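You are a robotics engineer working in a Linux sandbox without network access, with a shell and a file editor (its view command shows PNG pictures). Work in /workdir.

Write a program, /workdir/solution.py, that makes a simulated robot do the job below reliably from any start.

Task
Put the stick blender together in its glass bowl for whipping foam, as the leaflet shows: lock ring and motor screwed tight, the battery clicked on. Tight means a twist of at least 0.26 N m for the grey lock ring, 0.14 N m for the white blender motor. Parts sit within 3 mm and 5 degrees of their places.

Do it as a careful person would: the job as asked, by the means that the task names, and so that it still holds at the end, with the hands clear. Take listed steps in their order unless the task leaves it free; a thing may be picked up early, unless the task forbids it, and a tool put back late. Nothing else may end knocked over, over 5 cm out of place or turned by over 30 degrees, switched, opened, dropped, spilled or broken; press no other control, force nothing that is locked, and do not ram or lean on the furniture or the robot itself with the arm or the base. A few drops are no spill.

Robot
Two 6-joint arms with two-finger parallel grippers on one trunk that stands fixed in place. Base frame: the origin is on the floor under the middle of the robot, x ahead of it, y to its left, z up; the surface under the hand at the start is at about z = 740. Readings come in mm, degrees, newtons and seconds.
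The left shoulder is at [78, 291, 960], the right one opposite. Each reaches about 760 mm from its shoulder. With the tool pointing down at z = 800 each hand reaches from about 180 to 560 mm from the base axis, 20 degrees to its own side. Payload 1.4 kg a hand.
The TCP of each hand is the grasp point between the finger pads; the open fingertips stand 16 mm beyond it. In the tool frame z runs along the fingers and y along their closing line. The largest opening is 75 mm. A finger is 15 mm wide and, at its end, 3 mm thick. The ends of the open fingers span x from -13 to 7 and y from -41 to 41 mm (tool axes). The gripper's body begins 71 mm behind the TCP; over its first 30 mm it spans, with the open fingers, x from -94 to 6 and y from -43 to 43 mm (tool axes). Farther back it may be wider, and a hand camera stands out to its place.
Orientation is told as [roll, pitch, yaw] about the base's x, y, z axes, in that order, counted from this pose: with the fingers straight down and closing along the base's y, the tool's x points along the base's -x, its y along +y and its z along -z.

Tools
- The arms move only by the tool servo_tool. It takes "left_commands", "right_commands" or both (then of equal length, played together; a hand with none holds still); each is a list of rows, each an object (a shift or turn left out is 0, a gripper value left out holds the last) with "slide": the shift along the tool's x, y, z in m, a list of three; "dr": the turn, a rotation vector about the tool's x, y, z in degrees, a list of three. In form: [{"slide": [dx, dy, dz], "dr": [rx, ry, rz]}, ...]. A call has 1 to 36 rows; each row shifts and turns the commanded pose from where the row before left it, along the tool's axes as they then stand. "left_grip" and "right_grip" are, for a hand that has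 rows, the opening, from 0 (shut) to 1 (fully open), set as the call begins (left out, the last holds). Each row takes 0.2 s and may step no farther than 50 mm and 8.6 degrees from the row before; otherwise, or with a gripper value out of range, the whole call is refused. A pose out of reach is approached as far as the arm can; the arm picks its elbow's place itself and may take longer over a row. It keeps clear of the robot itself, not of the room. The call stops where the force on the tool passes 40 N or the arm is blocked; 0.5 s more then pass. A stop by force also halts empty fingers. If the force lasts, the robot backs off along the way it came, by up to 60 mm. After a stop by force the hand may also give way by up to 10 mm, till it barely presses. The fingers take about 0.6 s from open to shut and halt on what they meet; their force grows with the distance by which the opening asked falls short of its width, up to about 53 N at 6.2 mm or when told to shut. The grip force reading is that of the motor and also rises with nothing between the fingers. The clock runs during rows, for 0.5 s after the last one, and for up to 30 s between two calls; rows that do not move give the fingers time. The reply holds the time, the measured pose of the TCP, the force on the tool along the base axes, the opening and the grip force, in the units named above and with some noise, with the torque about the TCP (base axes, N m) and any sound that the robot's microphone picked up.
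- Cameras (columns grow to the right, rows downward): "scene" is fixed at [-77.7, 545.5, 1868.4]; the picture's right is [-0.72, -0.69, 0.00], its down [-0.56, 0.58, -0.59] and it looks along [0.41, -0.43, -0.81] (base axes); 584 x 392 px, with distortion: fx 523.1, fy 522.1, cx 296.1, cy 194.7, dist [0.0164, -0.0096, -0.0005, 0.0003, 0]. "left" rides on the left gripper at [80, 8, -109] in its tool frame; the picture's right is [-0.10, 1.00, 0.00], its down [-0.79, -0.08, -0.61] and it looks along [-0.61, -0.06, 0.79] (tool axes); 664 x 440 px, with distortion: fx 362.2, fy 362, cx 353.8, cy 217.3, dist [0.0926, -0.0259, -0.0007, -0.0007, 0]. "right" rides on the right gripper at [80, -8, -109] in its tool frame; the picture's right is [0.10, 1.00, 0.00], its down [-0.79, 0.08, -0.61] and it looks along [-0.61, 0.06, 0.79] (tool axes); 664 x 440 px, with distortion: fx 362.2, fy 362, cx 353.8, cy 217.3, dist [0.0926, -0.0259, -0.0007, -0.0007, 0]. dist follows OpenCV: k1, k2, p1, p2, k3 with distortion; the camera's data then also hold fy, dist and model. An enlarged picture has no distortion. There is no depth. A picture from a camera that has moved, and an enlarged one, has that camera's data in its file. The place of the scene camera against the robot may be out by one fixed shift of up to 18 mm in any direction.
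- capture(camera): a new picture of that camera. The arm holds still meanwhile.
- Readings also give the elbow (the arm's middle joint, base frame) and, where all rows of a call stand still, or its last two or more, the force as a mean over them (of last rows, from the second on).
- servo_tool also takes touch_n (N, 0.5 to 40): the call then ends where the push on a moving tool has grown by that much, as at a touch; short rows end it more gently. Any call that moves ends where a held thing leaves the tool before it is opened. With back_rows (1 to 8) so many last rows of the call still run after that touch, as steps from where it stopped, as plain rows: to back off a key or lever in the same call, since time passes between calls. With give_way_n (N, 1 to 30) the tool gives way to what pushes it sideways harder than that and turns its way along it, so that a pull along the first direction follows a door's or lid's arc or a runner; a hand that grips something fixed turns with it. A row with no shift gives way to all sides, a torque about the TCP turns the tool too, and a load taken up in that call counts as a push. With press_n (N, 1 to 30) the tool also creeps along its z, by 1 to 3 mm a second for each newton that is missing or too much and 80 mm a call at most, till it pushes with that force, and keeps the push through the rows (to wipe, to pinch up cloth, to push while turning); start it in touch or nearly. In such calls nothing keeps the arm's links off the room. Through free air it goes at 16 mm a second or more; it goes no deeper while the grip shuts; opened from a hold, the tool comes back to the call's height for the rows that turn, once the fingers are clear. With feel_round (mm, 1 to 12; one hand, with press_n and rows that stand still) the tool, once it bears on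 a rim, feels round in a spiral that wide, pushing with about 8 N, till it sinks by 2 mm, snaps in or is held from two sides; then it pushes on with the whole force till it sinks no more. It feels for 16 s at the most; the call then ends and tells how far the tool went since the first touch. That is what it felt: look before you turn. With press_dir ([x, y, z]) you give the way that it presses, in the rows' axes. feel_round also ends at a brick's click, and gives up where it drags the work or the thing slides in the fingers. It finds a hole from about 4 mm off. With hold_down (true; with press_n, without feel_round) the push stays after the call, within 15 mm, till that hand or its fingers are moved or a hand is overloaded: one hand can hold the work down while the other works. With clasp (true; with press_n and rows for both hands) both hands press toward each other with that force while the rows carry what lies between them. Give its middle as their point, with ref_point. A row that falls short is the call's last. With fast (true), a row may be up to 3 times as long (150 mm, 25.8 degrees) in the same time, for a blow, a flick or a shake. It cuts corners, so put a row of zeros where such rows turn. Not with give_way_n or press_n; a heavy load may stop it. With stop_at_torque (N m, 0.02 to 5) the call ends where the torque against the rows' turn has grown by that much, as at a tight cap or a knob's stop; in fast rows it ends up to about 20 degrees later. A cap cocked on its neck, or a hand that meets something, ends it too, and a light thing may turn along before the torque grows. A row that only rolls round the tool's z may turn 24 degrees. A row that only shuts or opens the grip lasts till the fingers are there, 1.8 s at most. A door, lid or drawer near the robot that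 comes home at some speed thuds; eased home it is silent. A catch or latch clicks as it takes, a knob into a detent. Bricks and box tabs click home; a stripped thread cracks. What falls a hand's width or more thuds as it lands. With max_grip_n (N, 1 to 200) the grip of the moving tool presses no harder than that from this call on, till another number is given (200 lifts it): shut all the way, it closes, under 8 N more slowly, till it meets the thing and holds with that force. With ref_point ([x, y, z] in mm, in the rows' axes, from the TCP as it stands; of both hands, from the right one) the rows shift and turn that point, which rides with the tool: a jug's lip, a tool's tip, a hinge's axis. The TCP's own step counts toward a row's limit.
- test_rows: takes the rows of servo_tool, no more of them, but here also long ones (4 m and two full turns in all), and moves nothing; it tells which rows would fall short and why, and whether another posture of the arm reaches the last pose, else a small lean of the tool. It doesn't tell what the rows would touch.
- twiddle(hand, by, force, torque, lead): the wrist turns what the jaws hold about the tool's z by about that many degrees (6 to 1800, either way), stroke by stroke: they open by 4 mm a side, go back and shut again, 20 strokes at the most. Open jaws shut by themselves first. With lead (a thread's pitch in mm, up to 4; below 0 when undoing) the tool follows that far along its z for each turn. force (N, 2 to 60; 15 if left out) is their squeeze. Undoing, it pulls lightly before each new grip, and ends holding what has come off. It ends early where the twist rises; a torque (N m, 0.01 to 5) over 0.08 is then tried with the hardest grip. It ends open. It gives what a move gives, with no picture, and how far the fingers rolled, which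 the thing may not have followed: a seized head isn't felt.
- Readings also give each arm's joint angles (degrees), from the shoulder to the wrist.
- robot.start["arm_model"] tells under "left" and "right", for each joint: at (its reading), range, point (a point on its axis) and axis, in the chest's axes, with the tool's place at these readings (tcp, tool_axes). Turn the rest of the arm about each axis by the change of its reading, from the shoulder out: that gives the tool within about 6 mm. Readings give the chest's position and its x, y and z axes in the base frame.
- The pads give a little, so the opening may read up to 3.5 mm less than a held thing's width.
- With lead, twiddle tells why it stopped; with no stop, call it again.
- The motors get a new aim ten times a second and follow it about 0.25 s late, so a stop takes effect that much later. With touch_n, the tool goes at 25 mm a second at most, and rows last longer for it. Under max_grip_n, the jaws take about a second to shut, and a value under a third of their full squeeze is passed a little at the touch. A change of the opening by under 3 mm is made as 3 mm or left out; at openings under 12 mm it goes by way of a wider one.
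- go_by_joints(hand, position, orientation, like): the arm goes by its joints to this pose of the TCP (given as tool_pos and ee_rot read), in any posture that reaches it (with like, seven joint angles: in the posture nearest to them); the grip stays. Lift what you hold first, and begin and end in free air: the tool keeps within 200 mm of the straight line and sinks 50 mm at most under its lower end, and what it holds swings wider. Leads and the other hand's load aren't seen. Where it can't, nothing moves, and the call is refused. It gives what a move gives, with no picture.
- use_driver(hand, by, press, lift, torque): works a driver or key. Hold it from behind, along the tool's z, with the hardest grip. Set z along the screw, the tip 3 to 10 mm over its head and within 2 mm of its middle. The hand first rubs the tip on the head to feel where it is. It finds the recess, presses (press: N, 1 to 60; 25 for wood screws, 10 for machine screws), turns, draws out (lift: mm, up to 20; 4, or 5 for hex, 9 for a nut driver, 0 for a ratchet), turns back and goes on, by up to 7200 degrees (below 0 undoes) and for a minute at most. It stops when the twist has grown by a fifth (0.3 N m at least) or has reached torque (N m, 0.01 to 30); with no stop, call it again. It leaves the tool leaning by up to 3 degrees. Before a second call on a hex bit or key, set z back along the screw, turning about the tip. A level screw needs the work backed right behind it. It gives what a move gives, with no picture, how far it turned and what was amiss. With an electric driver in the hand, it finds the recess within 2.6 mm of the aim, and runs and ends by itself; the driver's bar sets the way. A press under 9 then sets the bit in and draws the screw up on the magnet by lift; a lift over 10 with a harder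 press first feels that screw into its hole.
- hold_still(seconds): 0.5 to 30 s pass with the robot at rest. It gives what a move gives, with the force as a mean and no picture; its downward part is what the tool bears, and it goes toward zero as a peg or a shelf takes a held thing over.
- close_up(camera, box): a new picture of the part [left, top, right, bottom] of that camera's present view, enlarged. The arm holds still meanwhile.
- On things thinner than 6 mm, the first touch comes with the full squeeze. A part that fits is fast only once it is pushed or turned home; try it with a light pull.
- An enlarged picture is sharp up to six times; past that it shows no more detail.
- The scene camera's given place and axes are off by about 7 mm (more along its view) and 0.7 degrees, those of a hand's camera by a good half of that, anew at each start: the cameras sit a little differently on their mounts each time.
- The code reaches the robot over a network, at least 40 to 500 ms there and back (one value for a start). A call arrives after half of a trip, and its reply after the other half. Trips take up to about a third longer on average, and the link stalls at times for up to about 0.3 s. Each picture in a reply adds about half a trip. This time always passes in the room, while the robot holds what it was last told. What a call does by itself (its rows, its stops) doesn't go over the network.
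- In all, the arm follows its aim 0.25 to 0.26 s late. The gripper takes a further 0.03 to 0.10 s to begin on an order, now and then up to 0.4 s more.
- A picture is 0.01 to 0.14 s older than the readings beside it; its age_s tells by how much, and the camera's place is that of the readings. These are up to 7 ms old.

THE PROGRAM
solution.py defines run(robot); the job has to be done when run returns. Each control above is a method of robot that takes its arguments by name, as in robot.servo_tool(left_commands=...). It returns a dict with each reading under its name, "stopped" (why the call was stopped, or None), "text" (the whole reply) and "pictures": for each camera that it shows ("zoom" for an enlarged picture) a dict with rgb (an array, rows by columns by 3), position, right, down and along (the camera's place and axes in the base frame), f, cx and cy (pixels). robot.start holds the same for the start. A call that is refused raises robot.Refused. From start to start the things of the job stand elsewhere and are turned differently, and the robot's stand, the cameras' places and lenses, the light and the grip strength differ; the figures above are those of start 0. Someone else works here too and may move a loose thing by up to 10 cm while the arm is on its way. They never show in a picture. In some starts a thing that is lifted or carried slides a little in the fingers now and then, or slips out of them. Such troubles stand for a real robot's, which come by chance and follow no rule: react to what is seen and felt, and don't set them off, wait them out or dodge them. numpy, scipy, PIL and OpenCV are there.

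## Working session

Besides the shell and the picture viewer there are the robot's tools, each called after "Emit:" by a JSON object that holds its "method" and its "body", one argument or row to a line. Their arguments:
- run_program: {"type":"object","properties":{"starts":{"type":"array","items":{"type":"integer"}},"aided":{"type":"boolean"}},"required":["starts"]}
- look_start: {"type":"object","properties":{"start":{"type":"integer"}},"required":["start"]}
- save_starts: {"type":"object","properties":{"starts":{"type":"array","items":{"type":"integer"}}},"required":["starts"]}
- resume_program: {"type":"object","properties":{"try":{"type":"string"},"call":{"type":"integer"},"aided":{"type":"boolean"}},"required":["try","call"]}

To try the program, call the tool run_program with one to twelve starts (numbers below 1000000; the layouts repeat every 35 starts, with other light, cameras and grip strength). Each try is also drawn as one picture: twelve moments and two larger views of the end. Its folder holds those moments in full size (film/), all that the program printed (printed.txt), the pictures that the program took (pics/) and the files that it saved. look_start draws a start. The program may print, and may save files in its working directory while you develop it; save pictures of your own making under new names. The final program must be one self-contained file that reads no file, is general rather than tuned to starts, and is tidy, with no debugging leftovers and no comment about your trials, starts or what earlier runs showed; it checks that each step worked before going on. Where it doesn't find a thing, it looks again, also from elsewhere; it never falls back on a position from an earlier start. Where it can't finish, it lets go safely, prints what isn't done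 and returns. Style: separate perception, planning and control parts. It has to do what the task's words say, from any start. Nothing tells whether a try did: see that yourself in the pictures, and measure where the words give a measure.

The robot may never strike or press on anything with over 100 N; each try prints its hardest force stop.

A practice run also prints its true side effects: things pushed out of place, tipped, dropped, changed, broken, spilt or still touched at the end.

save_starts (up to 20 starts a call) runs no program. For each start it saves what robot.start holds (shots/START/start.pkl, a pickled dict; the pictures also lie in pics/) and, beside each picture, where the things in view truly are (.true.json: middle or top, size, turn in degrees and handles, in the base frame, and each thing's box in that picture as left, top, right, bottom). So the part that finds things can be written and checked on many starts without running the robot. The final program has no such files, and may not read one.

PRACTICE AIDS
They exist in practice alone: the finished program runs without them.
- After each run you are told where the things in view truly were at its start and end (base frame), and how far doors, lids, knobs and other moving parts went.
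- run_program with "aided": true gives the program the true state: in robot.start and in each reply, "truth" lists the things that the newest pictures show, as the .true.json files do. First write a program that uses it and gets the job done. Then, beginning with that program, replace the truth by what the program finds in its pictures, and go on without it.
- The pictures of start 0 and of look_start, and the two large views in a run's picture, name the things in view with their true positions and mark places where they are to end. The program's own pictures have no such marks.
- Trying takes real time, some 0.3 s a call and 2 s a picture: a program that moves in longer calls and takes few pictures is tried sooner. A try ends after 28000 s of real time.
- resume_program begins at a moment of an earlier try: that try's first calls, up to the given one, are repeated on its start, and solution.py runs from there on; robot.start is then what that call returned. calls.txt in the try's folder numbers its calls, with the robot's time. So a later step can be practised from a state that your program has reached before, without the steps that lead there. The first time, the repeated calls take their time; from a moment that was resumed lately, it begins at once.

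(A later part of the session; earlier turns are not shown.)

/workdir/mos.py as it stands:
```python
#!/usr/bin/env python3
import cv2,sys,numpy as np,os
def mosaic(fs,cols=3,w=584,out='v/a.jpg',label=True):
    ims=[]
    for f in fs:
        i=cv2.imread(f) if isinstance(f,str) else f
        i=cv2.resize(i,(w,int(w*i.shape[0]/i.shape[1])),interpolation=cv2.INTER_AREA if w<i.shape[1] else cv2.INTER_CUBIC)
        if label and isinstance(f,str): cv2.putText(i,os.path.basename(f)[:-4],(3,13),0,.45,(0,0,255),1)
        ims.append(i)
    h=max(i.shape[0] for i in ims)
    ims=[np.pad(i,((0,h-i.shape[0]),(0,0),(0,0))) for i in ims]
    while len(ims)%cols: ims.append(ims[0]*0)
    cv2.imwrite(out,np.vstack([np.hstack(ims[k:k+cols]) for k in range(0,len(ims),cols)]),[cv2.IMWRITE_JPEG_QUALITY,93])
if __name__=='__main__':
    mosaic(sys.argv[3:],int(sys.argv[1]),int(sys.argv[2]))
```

Emit:
{"method": "run_program", "body": {
  "starts": [159,160,161,162,163,164,165,166,167,168,169,170]
}}

```text
start 159: the program ran to its end; ended at 1262 s after 607 calls; force stops 0; side effects: none; picture: runs/045_start159/film.png
truly, at the start (base frame, mm): bowl stand middle [600.0, -46.0, 756.0], turned 160.0 degrees; small glass bowl middle [587.0, 134.0, 784.0], turned -91.0 degrees; white blender foot middle [450.0, 21.0, 814.0], turned -74.0 degrees; clear splash lid middle [569.0, -251.0, 762.0], turned -90.0 degrees; teal shaft bush middle [439.0, 123.0, 757.0], turned -161.0 degrees; black drive coupling middle [461.0, -47.0, 760.0], turned -162.0 degrees; grey lock ring middle [389.0, 226.0, 757.0], turned 135.0 degrees; white blender motor middle [263.0, -124.0, 764.0], turned -19.0 degrees; teal battery pack middle [369.0, -291.0, 767.0], turned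 76.0 degrees; green parts board middle [523.0, -56.0, 744.0], turned -90.0 degrees; teal t-shirt middle [511.0, 493.0, 772.0], its own corners (two of the hem, then the upper outer ends) [[515.0, 414.0, 741.0], [507.0, 486.0, 741.0], [609.0, 542.0, 741.0], [434.0, 438.0, 741.0]], the middle of its top edge [534.0, 577.0, 745.0], 20% lying open
truly, at the end (base frame, mm): small glass bowl middle [293.0, -44.0, 785.0], turned -148.0 degrees; white blender foot middle [294.0, -45.0, 819.0], turned 162.0 degrees; clear splash lid middle [294.0, -44.0, 828.0], turned 45.0 degrees; grey lock ring middle [294.0, -44.0, 840.0], turned -135.0 degrees; white blender motor middle [294.0, -45.0, 925.0], turned -107.0 degrees; teal battery pack middle [294.0, -45.0, 992.0], turned 127.0 degrees; teal t-shirt middle [511.0, 493.0, 772.0], its own corners (two of the hem, then the upper outer ends) [[515.0, 414.0, 741.0], [507.0, 486.0, 741.0], [609.0, 542.0, 741.0], [434.0, 438.0, 741.0]], the middle of its top edge [534.0, 577.0, 745.0], 20% lying open
Trying again: the stand slipped out of the hand.
The ring is tight at 0.58 N m.
The motor is tight at 0.22 N m.
The battery has clicked on.

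start 160: the program ran to its end; ended at 1288 s after 574 calls; force stops 0; side effects: none; picture: runs/045_start160/film.png
truly, at the start (base frame, mm): bowl stand middle [722.0, -23.0, 756.0], turned 90.0 degrees; small glass bowl middle [684.0, 147.0, 784.0], turned -91.0 degrees; white blender foot middle [404.0, -14.0, 763.0], turned 66.0 degrees; clear splash lid middle [678.0, -243.0, 762.0], turned -91.0 degrees; teal shaft bush middle [484.0, 124.0, 754.0], turned -146.0 degrees; black drive coupling middle [492.0, -277.0, 760.0], turned -27.0 degrees; grey lock ring middle [512.0, 308.0, 750.0], turned -4.0 degrees; white blender motor middle [515.0, -131.0, 772.0], turned -55.0 degrees; teal battery pack middle [504.0, -206.0, 769.0], turned 168.0 degrees; green parts board middle [636.0, -47.0, 744.0], turned -91.0 degrees
truly, at the end (base frame, mm): small glass bowl middle [296.0, -40.0, 785.0], turned 149.0 degrees; white blender foot middle [296.0, -41.0, 819.0], turned -58.0 degrees; clear splash lid middle [296.0, -40.0, 828.0], turned -162.0 degrees; grey lock ring middle [296.0, -40.0, 840.0], turned -148.0 degrees; white blender motor middle [296.0, -41.0, 925.0], turned -118.0 degrees; teal battery pack middle [296.0, -41.0, 992.0], turned 137.0 degrees
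Trying again: the ring is not where it was.
The ring is tight at 0.49 N m.
The motor is tight at 0.31 N m.
The battery has clicked on.

start 161: the program ran to its end; ended at 1487 s after 627 calls; force stops 0; side effects: none; picture: runs/045_start161/film.png
truly, at the start (base frame, mm): bowl stand middle [635.0, 44.0, 756.0], turned 11.0 degrees; small glass bowl middle [625.0, 215.0, 784.0], turned -90.0 degrees; white blender foot middle [476.0, -20.0, 814.0], turned -17.0 degrees; clear splash lid middle [625.0, -175.0, 762.0], turned -90.0 degrees; teal shaft bush middle [457.0, 235.0, 757.0], turned 28.0 degrees; black drive coupling middle [507.0, -229.0, 760.0], turned 109.0 degrees; grey lock ring middle [479.0, 343.0, 754.0], turned 17.0 degrees; white blender motor middle [316.0, 81.0, 764.0], turned 7.0 degrees; teal battery pack middle [483.0, -155.0, 769.0], turned -90.0 degrees; green parts board middle [580.0, 20.0, 744.0], turned -90.0 degrees
truly, at the end (base frame, mm): bowl stand middle [292.0, -39.0, 748.0], turned -6.0 degrees; small glass bowl middle [291.0, -39.0, 785.0], turned 177.0 degrees; white blender foot middle [290.0, -41.0, 819.0], turned 73.0 degrees; clear splash lid middle [290.0, -40.0, 828.0], turned -168.0 degrees; grey lock ring middle [290.0, -40.0, 840.0], turned 64.0 degrees; white blender motor middle [290.0, -41.0, 925.0], turned 38.0 degrees; teal battery pack middle [290.0, -41.0, 993.0], turned -151.0 degrees; teal t-shirt middle [561.0, 593.0, 772.0], its own corners (two of the hem, then the upper outer ends) [[565.0, 514.0, 741.0], [557.0, 586.0, 741.0], [659.0, 642.0, 741.0], [484.0, 538.0, 741.0]], the middle of its top edge [584.0, 677.0, 745.0], 20% lying open
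Trying again: the stand slipped out of the hand.
The ring is tight at 0.62 N m.
The motor is tight at 0.30 N m.
The battery has clicked on.

start 162: the program ran to its end; ended at 999 s after 489 calls; force stops 0; side effects: none; picture: runs/045_start162/film.png
truly, at the start (base frame, mm): bowl stand middle [600.0, -93.0, 756.0], turned -73.0 degrees; small glass bowl middle [616.0, 94.0, 784.0], turned 89.0 degrees; white blender foot middle [465.0, 5.0, 814.0], turned 2.0 degrees; clear splash lid middle [635.0, -282.0, 762.0], turned -87.0 degrees; teal shaft bush middle [461.0, 98.0, 757.0], turned 61.0 degrees; black drive coupling middle [414.0, -219.0, 748.0], turned 87.0 degrees; grey lock ring middle [478.0, 227.0, 756.0], turned 38.0 degrees; white blender motor middle [344.0, -141.0, 764.0], turned 151.0 degrees; teal battery pack middle [421.0, -318.0, 768.0], turned 123.0 degrees; green parts board middle [578.0, -82.0, 744.0], turned -91.0 degrees
truly, at the end (base frame, mm): small glass bowl middle [265.0, 11.0, 785.0], turned 21.0 degrees; white blender foot middle [263.0, 12.0, 819.0], turned -77.0 degrees; clear splash lid middle [264.0, 12.0, 828.0], turned -100.0 degrees; grey lock ring middle [264.0, 12.0, 840.0], turned 118.0 degrees; white blender motor middle [263.0, 12.0, 925.0], turned -13.0 degrees; teal battery pack middle [263.0, 12.0, 992.0], turned -174.0 degrees; teal t-shirt middle [561.0, 493.0, 772.0], its own corners (two of the hem, then the upper outer ends) [[565.0, 414.0, 741.0], [557.0, 486.0, 741.0], [659.0, 542.0, 741.0], [484.0, 438.0, 741.0]], the middle of its top edge [584.0, 577.0, 745.0], 20% lying open
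The ring is tight at 0.49 N m.
The motor is tight at 0.27 N m.
The battery has clicked on.

start 163: the program ran to its end; ended at 1266 s after 588 calls; force stops 0; side effects: none; picture: runs/045_start163/film.png
truly, at the start (base frame, mm): bowl stand middle [619.0, -77.0, 756.0], turned 170.0 degrees; small glass bowl middle [625.0, 115.0, 784.0], turned -90.0 degrees; white blender foot middle [356.0, -96.0, 763.0], turned -95.0 degrees; clear splash lid middle [625.0, -275.0, 762.0], turned -90.0 degrees; teal shaft bush middle [456.0, 102.0, 757.0], turned -20.0 degrees; black drive coupling middle [453.0, -319.0, 760.0], turned 114.0 degrees; grey lock ring middle [363.0, 204.0, 750.0], turned -22.0 degrees; white blender motor middle [490.0, -175.0, 802.0], turned -90.0 degrees; teal battery pack middle [461.0, -256.0, 769.0], turned -148.0 degrees; green parts board middle [580.0, -80.0, 744.0], turned -90.0 degrees
truly, at the end (base frame, mm): small glass bowl middle [293.0, -42.0, 785.0], turned -172.0 degrees; white blender foot middle [294.0, -43.0, 819.0], turned -136.0 degrees; clear splash lid middle [294.0, -43.0, 828.0], turned -105.0 degrees; grey lock ring middle [294.0, -43.0, 840.0], turned -153.0 degrees; white blender motor middle [294.0, -43.0, 925.0], turned -99.0 degrees; teal battery pack middle [294.0, -43.0, 992.0], turned -28.0 degrees; teal t-shirt middle [561.0, 493.0, 772.0], its own corners (two of the hem, then the upper outer ends) [[565.0, 414.0, 741.0], [557.0, 486.0, 741.0], [659.0, 542.0, 741.0], [484.0, 438.0, 741.0]], the middle of its top edge [584.0, 577.0, 745.0], 20% lying open
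Trying again: the lid slipped out of the hand.
The ring is tight at 0.41 N m.
The motor is tight at 0.34 N m.
The battery has clicked on.

start 164: the program ran to its end; ended at 1240 s after 583 calls; force stops 1, the hardest at 40 N; side effects: none; picture: runs/045_start164/film.png
truly, at the start (base frame, mm): bowl stand middle [593.0, -96.0, 756.0], turned -91.0 degrees; small glass bowl middle [625.0, 115.0, 784.0], turned -90.0 degrees; white blender foot middle [403.0, 38.0, 806.0], turned 41.0 degrees; clear splash lid middle [625.0, -275.0, 762.0], turned -90.0 degrees; teal shaft bush middle [480.0, 121.0, 757.0], turned 95.0 degrees; black drive coupling middle [412.0, -282.0, 748.0], turned 90.0 degrees; grey lock ring middle [410.0, 281.0, 750.0], turned 167.0 degrees; white blender motor middle [457.0, -136.0, 772.0], turned 64.0 degrees; teal battery pack middle [483.0, -255.0, 769.0], turned -90.0 degrees; green parts board middle [580.0, -80.0, 744.0], turned -90.0 degrees
truly, at the end (base frame, mm): small glass bowl middle [274.0, -51.0, 785.0], turned 155.0 degrees; white blender foot middle [275.0, -51.0, 819.0], turned 92.0 degrees; clear splash lid middle [275.0, -51.0, 828.0], turned -89.0 degrees; grey lock ring middle [275.0, -51.0, 840.0], turned 41.0 degrees; white blender motor middle [275.0, -51.0, 925.0], turned -101.0 degrees; teal battery pack middle [275.0, -51.0, 992.0], turned -70.0 degrees; teal t-shirt middle [561.0, 493.0, 772.0], its own corners (two of the hem, then the upper outer ends) [[565.0, 414.0, 741.0], [557.0, 486.0, 741.0], [659.0, 543.0, 741.0], [484.0, 438.0, 741.0]], the middle of its top edge [583.0, 577.0, 745.0], 20% lying open
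Trying again: the foot does not sit right.
The ring is tight at 0.49 N m.
Trying again: the right hand was stopped.
The motor is tight at 0.32 N m.
The battery has clicked on.

start 165: the program ran to its end; ended at 1082 s after 527 calls; force stops 0; side effects: none; picture: runs/045_start165/film.png
truly, at the start (base frame, mm): bowl stand middle [570.0, -30.0, 756.0], turned -62.0 degrees; small glass bowl middle [575.0, 165.0, 784.0], turned -90.0 degrees; white blender foot middle [303.0, 79.0, 763.0], turned -98.0 degrees; clear splash lid middle [575.0, -225.0, 762.0], turned -90.0 degrees; teal shaft bush middle [379.0, 155.0, 755.0], turned 54.0 degrees; black drive coupling middle [447.0, -215.0, 760.0], turned -178.0 degrees; grey lock ring middle [398.0, 246.0, 758.0], turned 80.0 degrees; white blender motor middle [430.0, -26.0, 772.0], turned -25.0 degrees; teal battery pack middle [366.0, -217.0, 765.0], turned -168.0 degrees; green parts board middle [530.0, -30.0, 744.0], turned -90.0 degrees
truly, at the end (base frame, mm): bowl stand middle [263.0, -22.0, 748.0], turned 55.0 degrees; small glass bowl middle [264.0, -21.0, 785.0], turned -162.0 degrees; white blender foot middle [264.0, -22.0, 819.0], turned -142.0 degrees; clear splash lid middle [264.0, -22.0, 828.0], turned 53.0 degrees; white blender motor middle [264.0, -22.0, 925.0], turned 79.0 degrees; teal battery pack middle [264.0, -22.0, 992.0], turned -118.0 degrees; teal t-shirt middle [510.0, 543.0, 772.0], its own corners (two of the hem, then the upper outer ends) [[515.0, 464.0, 741.0], [507.0, 536.0, 741.0], [609.0, 593.0, 741.0], [434.0, 488.0, 741.0]], the middle of its top edge [533.0, 627.0, 745.0], 20% lying open
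The ring is tight at 0.56 N m.
The motor is tight at 0.29 N m.
The battery has clicked on.

start 166: the program ran to its end; ended at 1398 s after 585 calls; force stops 0; side effects: none; picture: runs/045_start166/film.png
truly, at the start (base frame, mm): bowl stand middle [667.0, 37.0, 756.0], turned 10.0 degrees; small glass bowl middle [625.0, 215.0, 784.0], turned -90.0 degrees; white blender foot middle [357.0, 182.0, 763.0], turned -114.0 degrees; clear splash lid middle [625.0, -175.0, 762.0], turned -90.0 degrees; teal shaft bush middle [443.0, 221.0, 757.0], turned 145.0 degrees; black drive coupling middle [502.0, -178.0, 760.0], turned -112.0 degrees; grey lock ring middle [403.0, 371.0, 750.0], turned -24.0 degrees; white blender motor middle [462.0, 25.0, 772.0], turned -24.0 degrees; teal battery pack middle [494.0, -295.0, 766.0], turned 17.0 degrees; green parts board middle [580.0, 20.0, 744.0], turned -90.0 degrees
truly, at the end (base frame, mm): bowl stand middle [294.0, -43.0, 748.0], turned 49.0 degrees; small glass bowl middle [294.0, -43.0, 785.0], turned 149.0 degrees; white blender foot middle [295.0, -43.0, 819.0], turned -163.0 degrees; clear splash lid middle [294.0, -43.0, 828.0], turned -170.0 degrees; black drive coupling middle [295.0, -44.0, 885.0], turned -123.0 degrees; grey lock ring middle [294.0, -43.0, 840.0], turned -177.0 degrees; white blender motor middle [295.0, -43.0, 925.0], turned -159.0 degrees; teal battery pack middle [295.0, -43.0, 993.0], turned 158.0 degrees; teal t-shirt middle [561.0, 593.0, 772.0], its own corners (two of the hem, then the upper outer ends) [[565.0, 514.0, 741.0], [557.0, 586.0, 741.0], [659.0, 642.0, 741.0], [484.0, 538.0, 741.0]], the middle of its top edge [584.0, 677.0, 745.0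], 20% lying open
Trying again: the fingers missed the stand.
Trying again: the stand slipped out of the hand.
The ring is tight at 0.43 N m.
The motor is tight at 0.25 N m.
The battery has clicked on.

start 167: the program ran to its end; ended at 1320 s after 578 calls; force stops 0; side effects: none; picture: runs/045_start167/film.png
truly, at the start (base frame, mm): bowl stand middle [577.0, -41.0, 756.0], turned -112.0 degrees; small glass bowl middle [577.0, 152.0, 784.0], turned -93.0 degrees; white blender foot middle [303.0, -49.0, 763.0], turned -96.0 degrees; clear splash lid middle [559.0, -237.0, 762.0], turned -93.0 degrees; teal shaft bush middle [434.0, 139.0, 757.0], turned -93.0 degrees; black drive coupling middle [443.0, -259.0, 760.0], turned -39.0 degrees; grey lock ring middle [446.0, 266.0, 758.0], turned -176.0 degrees; white blender motor middle [369.0, 73.0, 770.0], turned 167.0 degrees; teal battery pack middle [418.0, -211.0, 769.0], turned -93.0 degrees; green parts board middle [523.0, -40.0, 744.0], turned -93.0 degrees
truly, at the end (base frame, mm): bowl stand middle [285.0, -61.0, 748.0], turned 8.0 degrees; small glass bowl middle [285.0, -60.0, 785.0], turned -162.0 degrees; white blender foot middle [286.0, -61.0, 819.0], turned 10.0 degrees; clear splash lid middle [286.0, -61.0, 828.0], turned 133.0 degrees; white blender motor middle [286.0, -61.0, 925.0], turned -169.0 degrees; teal battery pack middle [286.0, -61.0, 992.0], turned -73.0 degrees; teal t-shirt middle [511.0, 543.0, 772.0], its own corners (two of the hem, then the upper outer ends) [[515.0, 464.0, 741.0], [507.0, 536.0, 741.0], [609.0, 592.0, 741.0], [434.0, 488.0, 741.0]], the middle of its top edge [534.0, 627.0, 745.0], 20% lying open
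The ring is tight at 0.44 N m.
The motor is tight at 0.25 N m.
The battery has clicked on.

start 168: the program ran to its end; ended at 1204 s after 557 calls; force stops 0; side effects: none; picture: runs/045_start168/film.png
truly, at the start (base frame, mm): bowl stand middle [528.0, -6.0, 756.0], turned -93.0 degrees; small glass bowl middle [578.0, 187.0, 784.0], turned -93.0 degrees; white blender foot middle [385.0, -23.0, 814.0], turned -14.0 degrees; clear splash lid middle [559.0, -203.0, 762.0], turned -93.0 degrees; teal shaft bush middle [428.0, 198.0, 757.0], turned 122.0 degrees; black drive coupling middle [436.0, -235.0, 760.0], turned -180.0 degrees; grey lock ring middle [442.0, 315.0, 755.0], turned 51.0 degrees; white blender motor middle [409.0, 79.0, 772.0], turned -51.0 degrees; teal battery pack middle [418.0, -176.0, 769.0], turned -93.0 degrees; green parts board middle [523.0, -6.0, 744.0], turned -93.0 degrees
truly, at the end (base frame, mm): bowl stand middle [294.0, -41.0, 748.0], turned -5.0 degrees; small glass bowl middle [294.0, -40.0, 785.0], turned -164.0 degrees; white blender foot middle [295.0, -41.0, 819.0], turned -100.0 degrees; clear splash lid middle [294.0, -41.0, 828.0], turned 3.0 degrees; grey lock ring middle [294.0, -41.0, 840.0], turned -147.0 degrees; white blender motor middle [295.0, -41.0, 925.0], turned 171.0 degrees; teal battery pack middle [295.0, -41.0, 992.0], turned -156.0 degrees; teal t-shirt middle [511.0, 543.0, 772.0], its own corners (two of the hem, then the upper outer ends) [[515.0, 464.0, 741.0], [507.0, 536.0, 741.0], [609.0, 592.0, 741.0], [434.0, 488.0, 741.0]], the middle of its top edge [534.0, 627.0, 745.0], 20% lying open
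Trying again: the bowl slipped out of the hand.
The ring is tight at 0.40 N m.
The motor is tight at 0.28 N m.
The battery has clicked on.

start 169: the program ran to its end; ended at 1376 s after 642 calls; force stops 0; side effects: none; picture: runs/045_start169/film.png
truly, at the start (base frame, mm): bowl stand middle [605.0, -125.0, 756.0], turned -85.0 degrees; small glass bowl middle [575.0, 65.0, 784.0], turned -90.0 degrees; white blender foot middle [388.0, -50.0, 814.0], turned 176.0 degrees; clear splash lid middle [575.0, -325.0, 762.0], turned -90.0 degrees; teal shaft bush middle [450.0, 51.0, 757.0], turned -90.0 degrees; black drive coupling middle [361.0, -292.0, 748.0], turned -80.0 degrees; grey lock ring middle [384.0, 174.0, 755.0], turned -35.0 degrees; white blender motor middle [386.0, -186.0, 772.0], turned -90.0 degrees; teal battery pack middle [432.0, -445.0, 766.0], turned 148.0 degrees; green parts board middle [530.0, -130.0, 744.0], turned -90.0 degrees
truly, at the end (base frame, mm): bowl stand middle [294.0, -41.0, 748.0], turned -76.0 degrees; small glass bowl middle [294.0, -42.0, 785.0], turned -28.0 degrees; white blender foot middle [293.0, -42.0, 819.0], turned 92.0 degrees; clear splash lid middle [293.0, -43.0, 828.0], turned 3.0 degrees; grey lock ring middle [293.0, -43.0, 840.0], turned 162.0 degrees; white blender motor middle [293.0, -42.0, 925.0], turned -150.0 degrees; teal battery pack middle [293.0, -42.0, 992.0], turned -71.0 degrees; teal t-shirt middle [511.0, 443.0, 772.0], its own corners (two of the hem, then the upper outer ends) [[515.0, 364.0, 741.0], [507.0, 436.0, 741.0], [609.0, 492.0, 741.0], [434.0, 388.0, 741.0]], the middle of its top edge [534.0, 527.0, 745.0], 20% lying open
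Trying again: the stand is not where it was.
The ring is tight at 0.41 N m.
Trying again: the motor slipped out of the hand.
The motor is tight at 0.31 N m.
The battery has clicked on.

start 170: the program ran to its end; ended at 2154 s after 969 calls; force stops 0; side effects: none; picture: runs/045_start170/film.png
truly, at the start (base frame, mm): bowl stand middle [614.0, 25.0, 756.0], turned -158.0 degrees; small glass bowl middle [625.0, 215.0, 784.0], turned -90.0 degrees; white blender foot middle [398.0, 81.0, 806.0], turned 111.0 degrees; clear splash lid middle [625.0, -175.0, 762.0], turned -90.0 degrees; teal shaft bush middle [447.0, 197.0, 757.0], turned 74.0 degrees; black drive coupling middle [415.0, -158.0, 748.0], turned 75.0 degrees; grey lock ring middle [375.0, 359.0, 750.0], turned 112.0 degrees; white blender motor middle [465.0, -73.0, 772.0], turned -109.0 degrees; teal battery pack middle [468.0, -291.0, 767.0], turned -56.0 degrees; green parts board middle [580.0, 20.0, 744.0], turned -90.0 degrees
truly, at the end (base frame, mm): bowl stand middle [293.0, -40.0, 748.0], turned -107.0 degrees; small glass bowl middle [293.0, -39.0, 785.0], turned 140.0 degrees; white blender foot middle [294.0, -40.0, 819.0], turned 53.0 degrees; clear splash lid middle [294.0, -39.0, 828.0], turned -140.0 degrees; grey lock ring middle [294.0, -39.0, 840.0], turned -145.0 degrees; white blender motor middle [294.0, -40.0, 925.0], turned -119.0 degrees; teal battery pack middle [294.0, -40.0, 992.0], turned 86.0 degrees; teal t-shirt middle [560.0, 593.0, 772.0], its own corners (two of the hem, then the upper outer ends) [[565.0, 514.0, 741.0], [557.0, 586.0, 741.0], [659.0, 643.0, 741.0], [484.0, 538.0, 741.0]], the middle of its top edge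 [583.0, 677.0, 745.0], 20% lying open
Trying again: the bowl does not go on.
Trying again: something lies where the bowl is to stand.
Trying again: the foot does not sit right.
Trying again: the bush slipped out of the hand.
The ring is tight at 0.54 N m.
Trying again: the coupling slipped out of the hand.
Trying again: the fingers missed the coupling.
Trying again: the coupling slipped out of the hand.
Trying again: the motor slipped out of the hand.
The motor is tight at 0.35 N m.
Trying again: the battery slipped out of the hand.
The battery has clicked on.
```

```bash
cd /workdir; cmp solution.py final_c.py && echo same; grep -n go_by runs/045_start170/calls.txt | cut -d: -f1 | tr '\n' ' '; ls runs/045_start170/pics/*.png | xargs -n1 basename | sort -n | grep zoom | sed 's/_zoom.png//' | tail -90 | tr '\n' ' '; ls runs/045_start170/film
```

```text
same
1 5 322 333 571 575 670 674 748 752 889 893 420 424 425 427 428 430 432 433 441 443 444 447 452 453 457 459 467 472 473 476 477 479 481 482 484 486 487 489 494 495 499 584 587 591 593 599 601 607 609 611 619 666 668 714 716 764 766 772 777 778 780 781 785 789 790 794 796 848 851 854 856 863 866 867 869 870 873 875 876 878 882 883 887 931 935 938 940 946 990 992 998 1002 1003 1005 1006 1009 1015 1016 1020 1021 00_0s.png
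01_46s.png
02_150s.png
03_215s.png
04_355s.png
05_501s.png
06_780s.png
07_1073s.png
08_1325s.png
09_1558s.png
10_1929s.png
11_2154s.png
```

View /workdir/runs/045_start170/film.png

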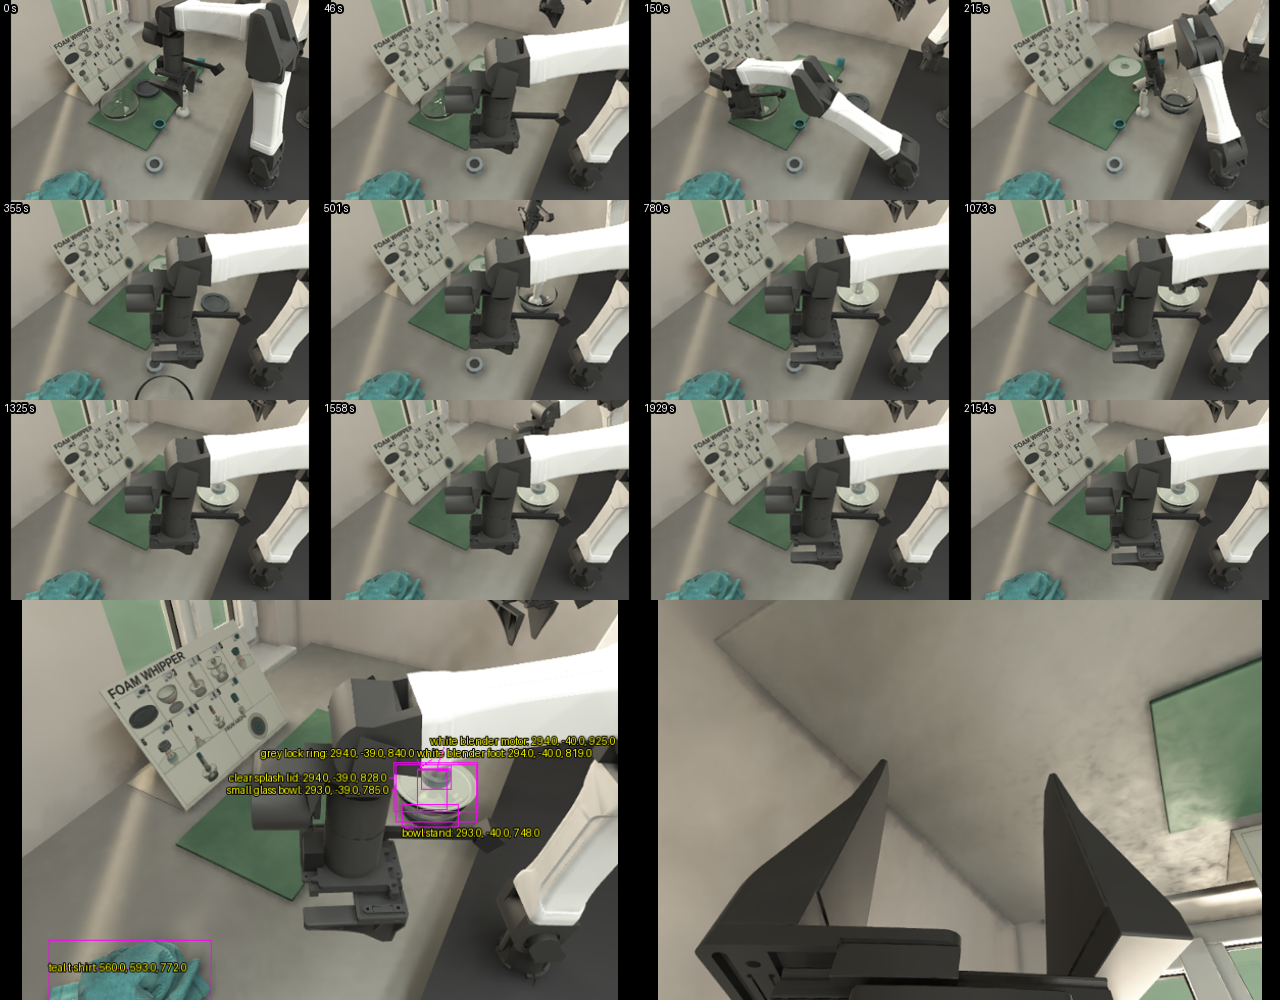

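```bash
cd /workdir && cmp solution.py final_c.py && echo same && python3 -m py_compile solution.py && wc -l solution.py && grep -nE "open\(|truth|pickle|imwrite|\.save\(|np\.load" solution.py; python3 mos.py 3 440 runs/045_start170/pics/{794,796,863,866,1020,1021}_zoom.png
```

```text
same
2602 solution.py
```

View /workdir/v/a.jpg

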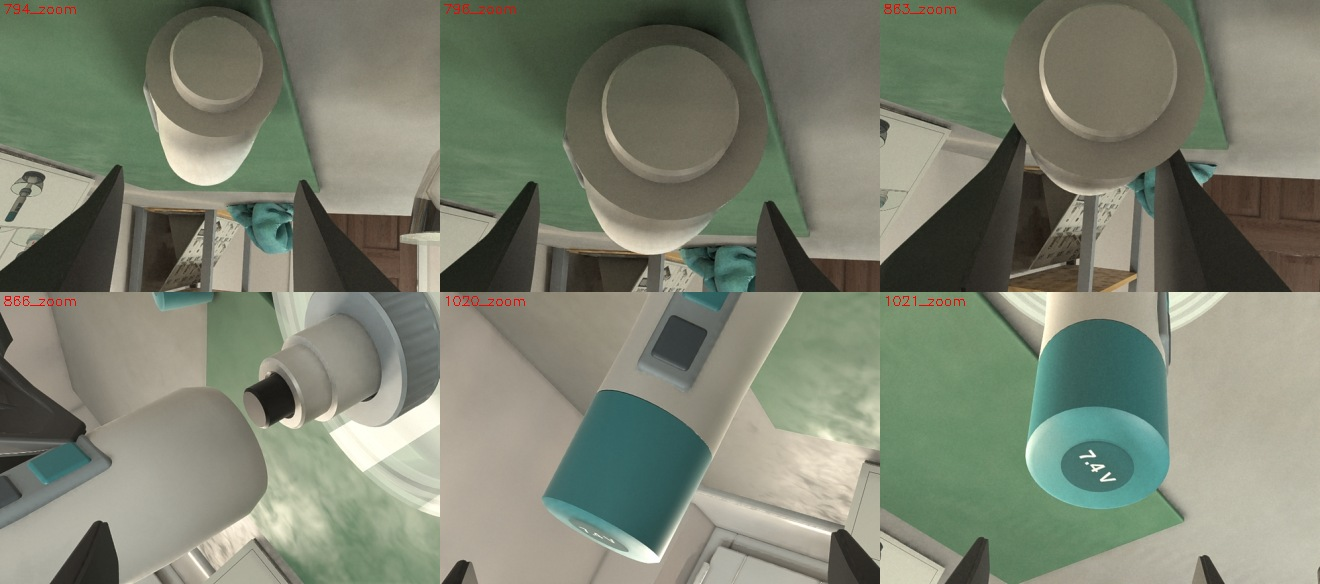

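```bash
cd /workdir && grep -nE "#|start [0-9]|trial|debug|DEBUG" solution.py | head -120; ls runs | tail -14
```

```text
20:# ======================================================================================
21:# Geometry
22:# ======================================================================================
135:# ======================================================================================
136:# Models: the robot
137:# ======================================================================================
154:# A finger in the tool frame, y counted outward from its pad: corners of three cross-sections,
155:# and the edges that its own camera sees against the background.
192:# Spheres (x, y, z, radius) in the tool frame that stand for the hand in tests of clearance.
291:# ======================================================================================
292:# Models: the things
293:# ======================================================================================
543:# ======================================================================================
544:# Perception: pictures and the fit of a shape's edges to them
545:# ======================================================================================
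806:    def candidates(self, shape, trials, count):
809:        Each trial is some places that lie close together, and the poses to be tried over them.
812:        for places, rests in trials:
887:# ======================================================================================
888:# Perception: the estimate of where the hands and the things truly are
889:# ======================================================================================
948:    # How far a thing may have moved unnoticed: hardly, nudged, slid, or shoved over the table.
950:    # The same for a part that is already in its place, and so can hardly lean.
968:    # ---- the hands
1019:    # ---- the things
1103:    # ---- measurements
1306:def search_trials(world, shape, area, fallen):
1344:    poses = search.candidates(shape, search_trials(world, shape, area, fallen), 30)
1372:# ======================================================================================
1373:# Planning: clear poses and routes, grasps, viewpoints and free places
1374:# ======================================================================================
1843:# ======================================================================================
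1844:# Control: the hands
1845:# ======================================================================================
1862:    # ---- readings
1904:    # ---- commands
1978:    # ---- moves
2060:    # ---- the camera
2086:# ======================================================================================
2087:# Control: looking, handling, and the job
2088:# ======================================================================================
2377:    # ---- making room
2419:    # ---- putting a part on
2503:    # ---- screwing a part tight
2552:    # ---- the whole
044_start157
044_start158
045_start159
045_start160
045_start161
045_start162
045_start163
045_start164
045_start165
045_start166
045_start167
045_start168
045_start169
045_start170
```

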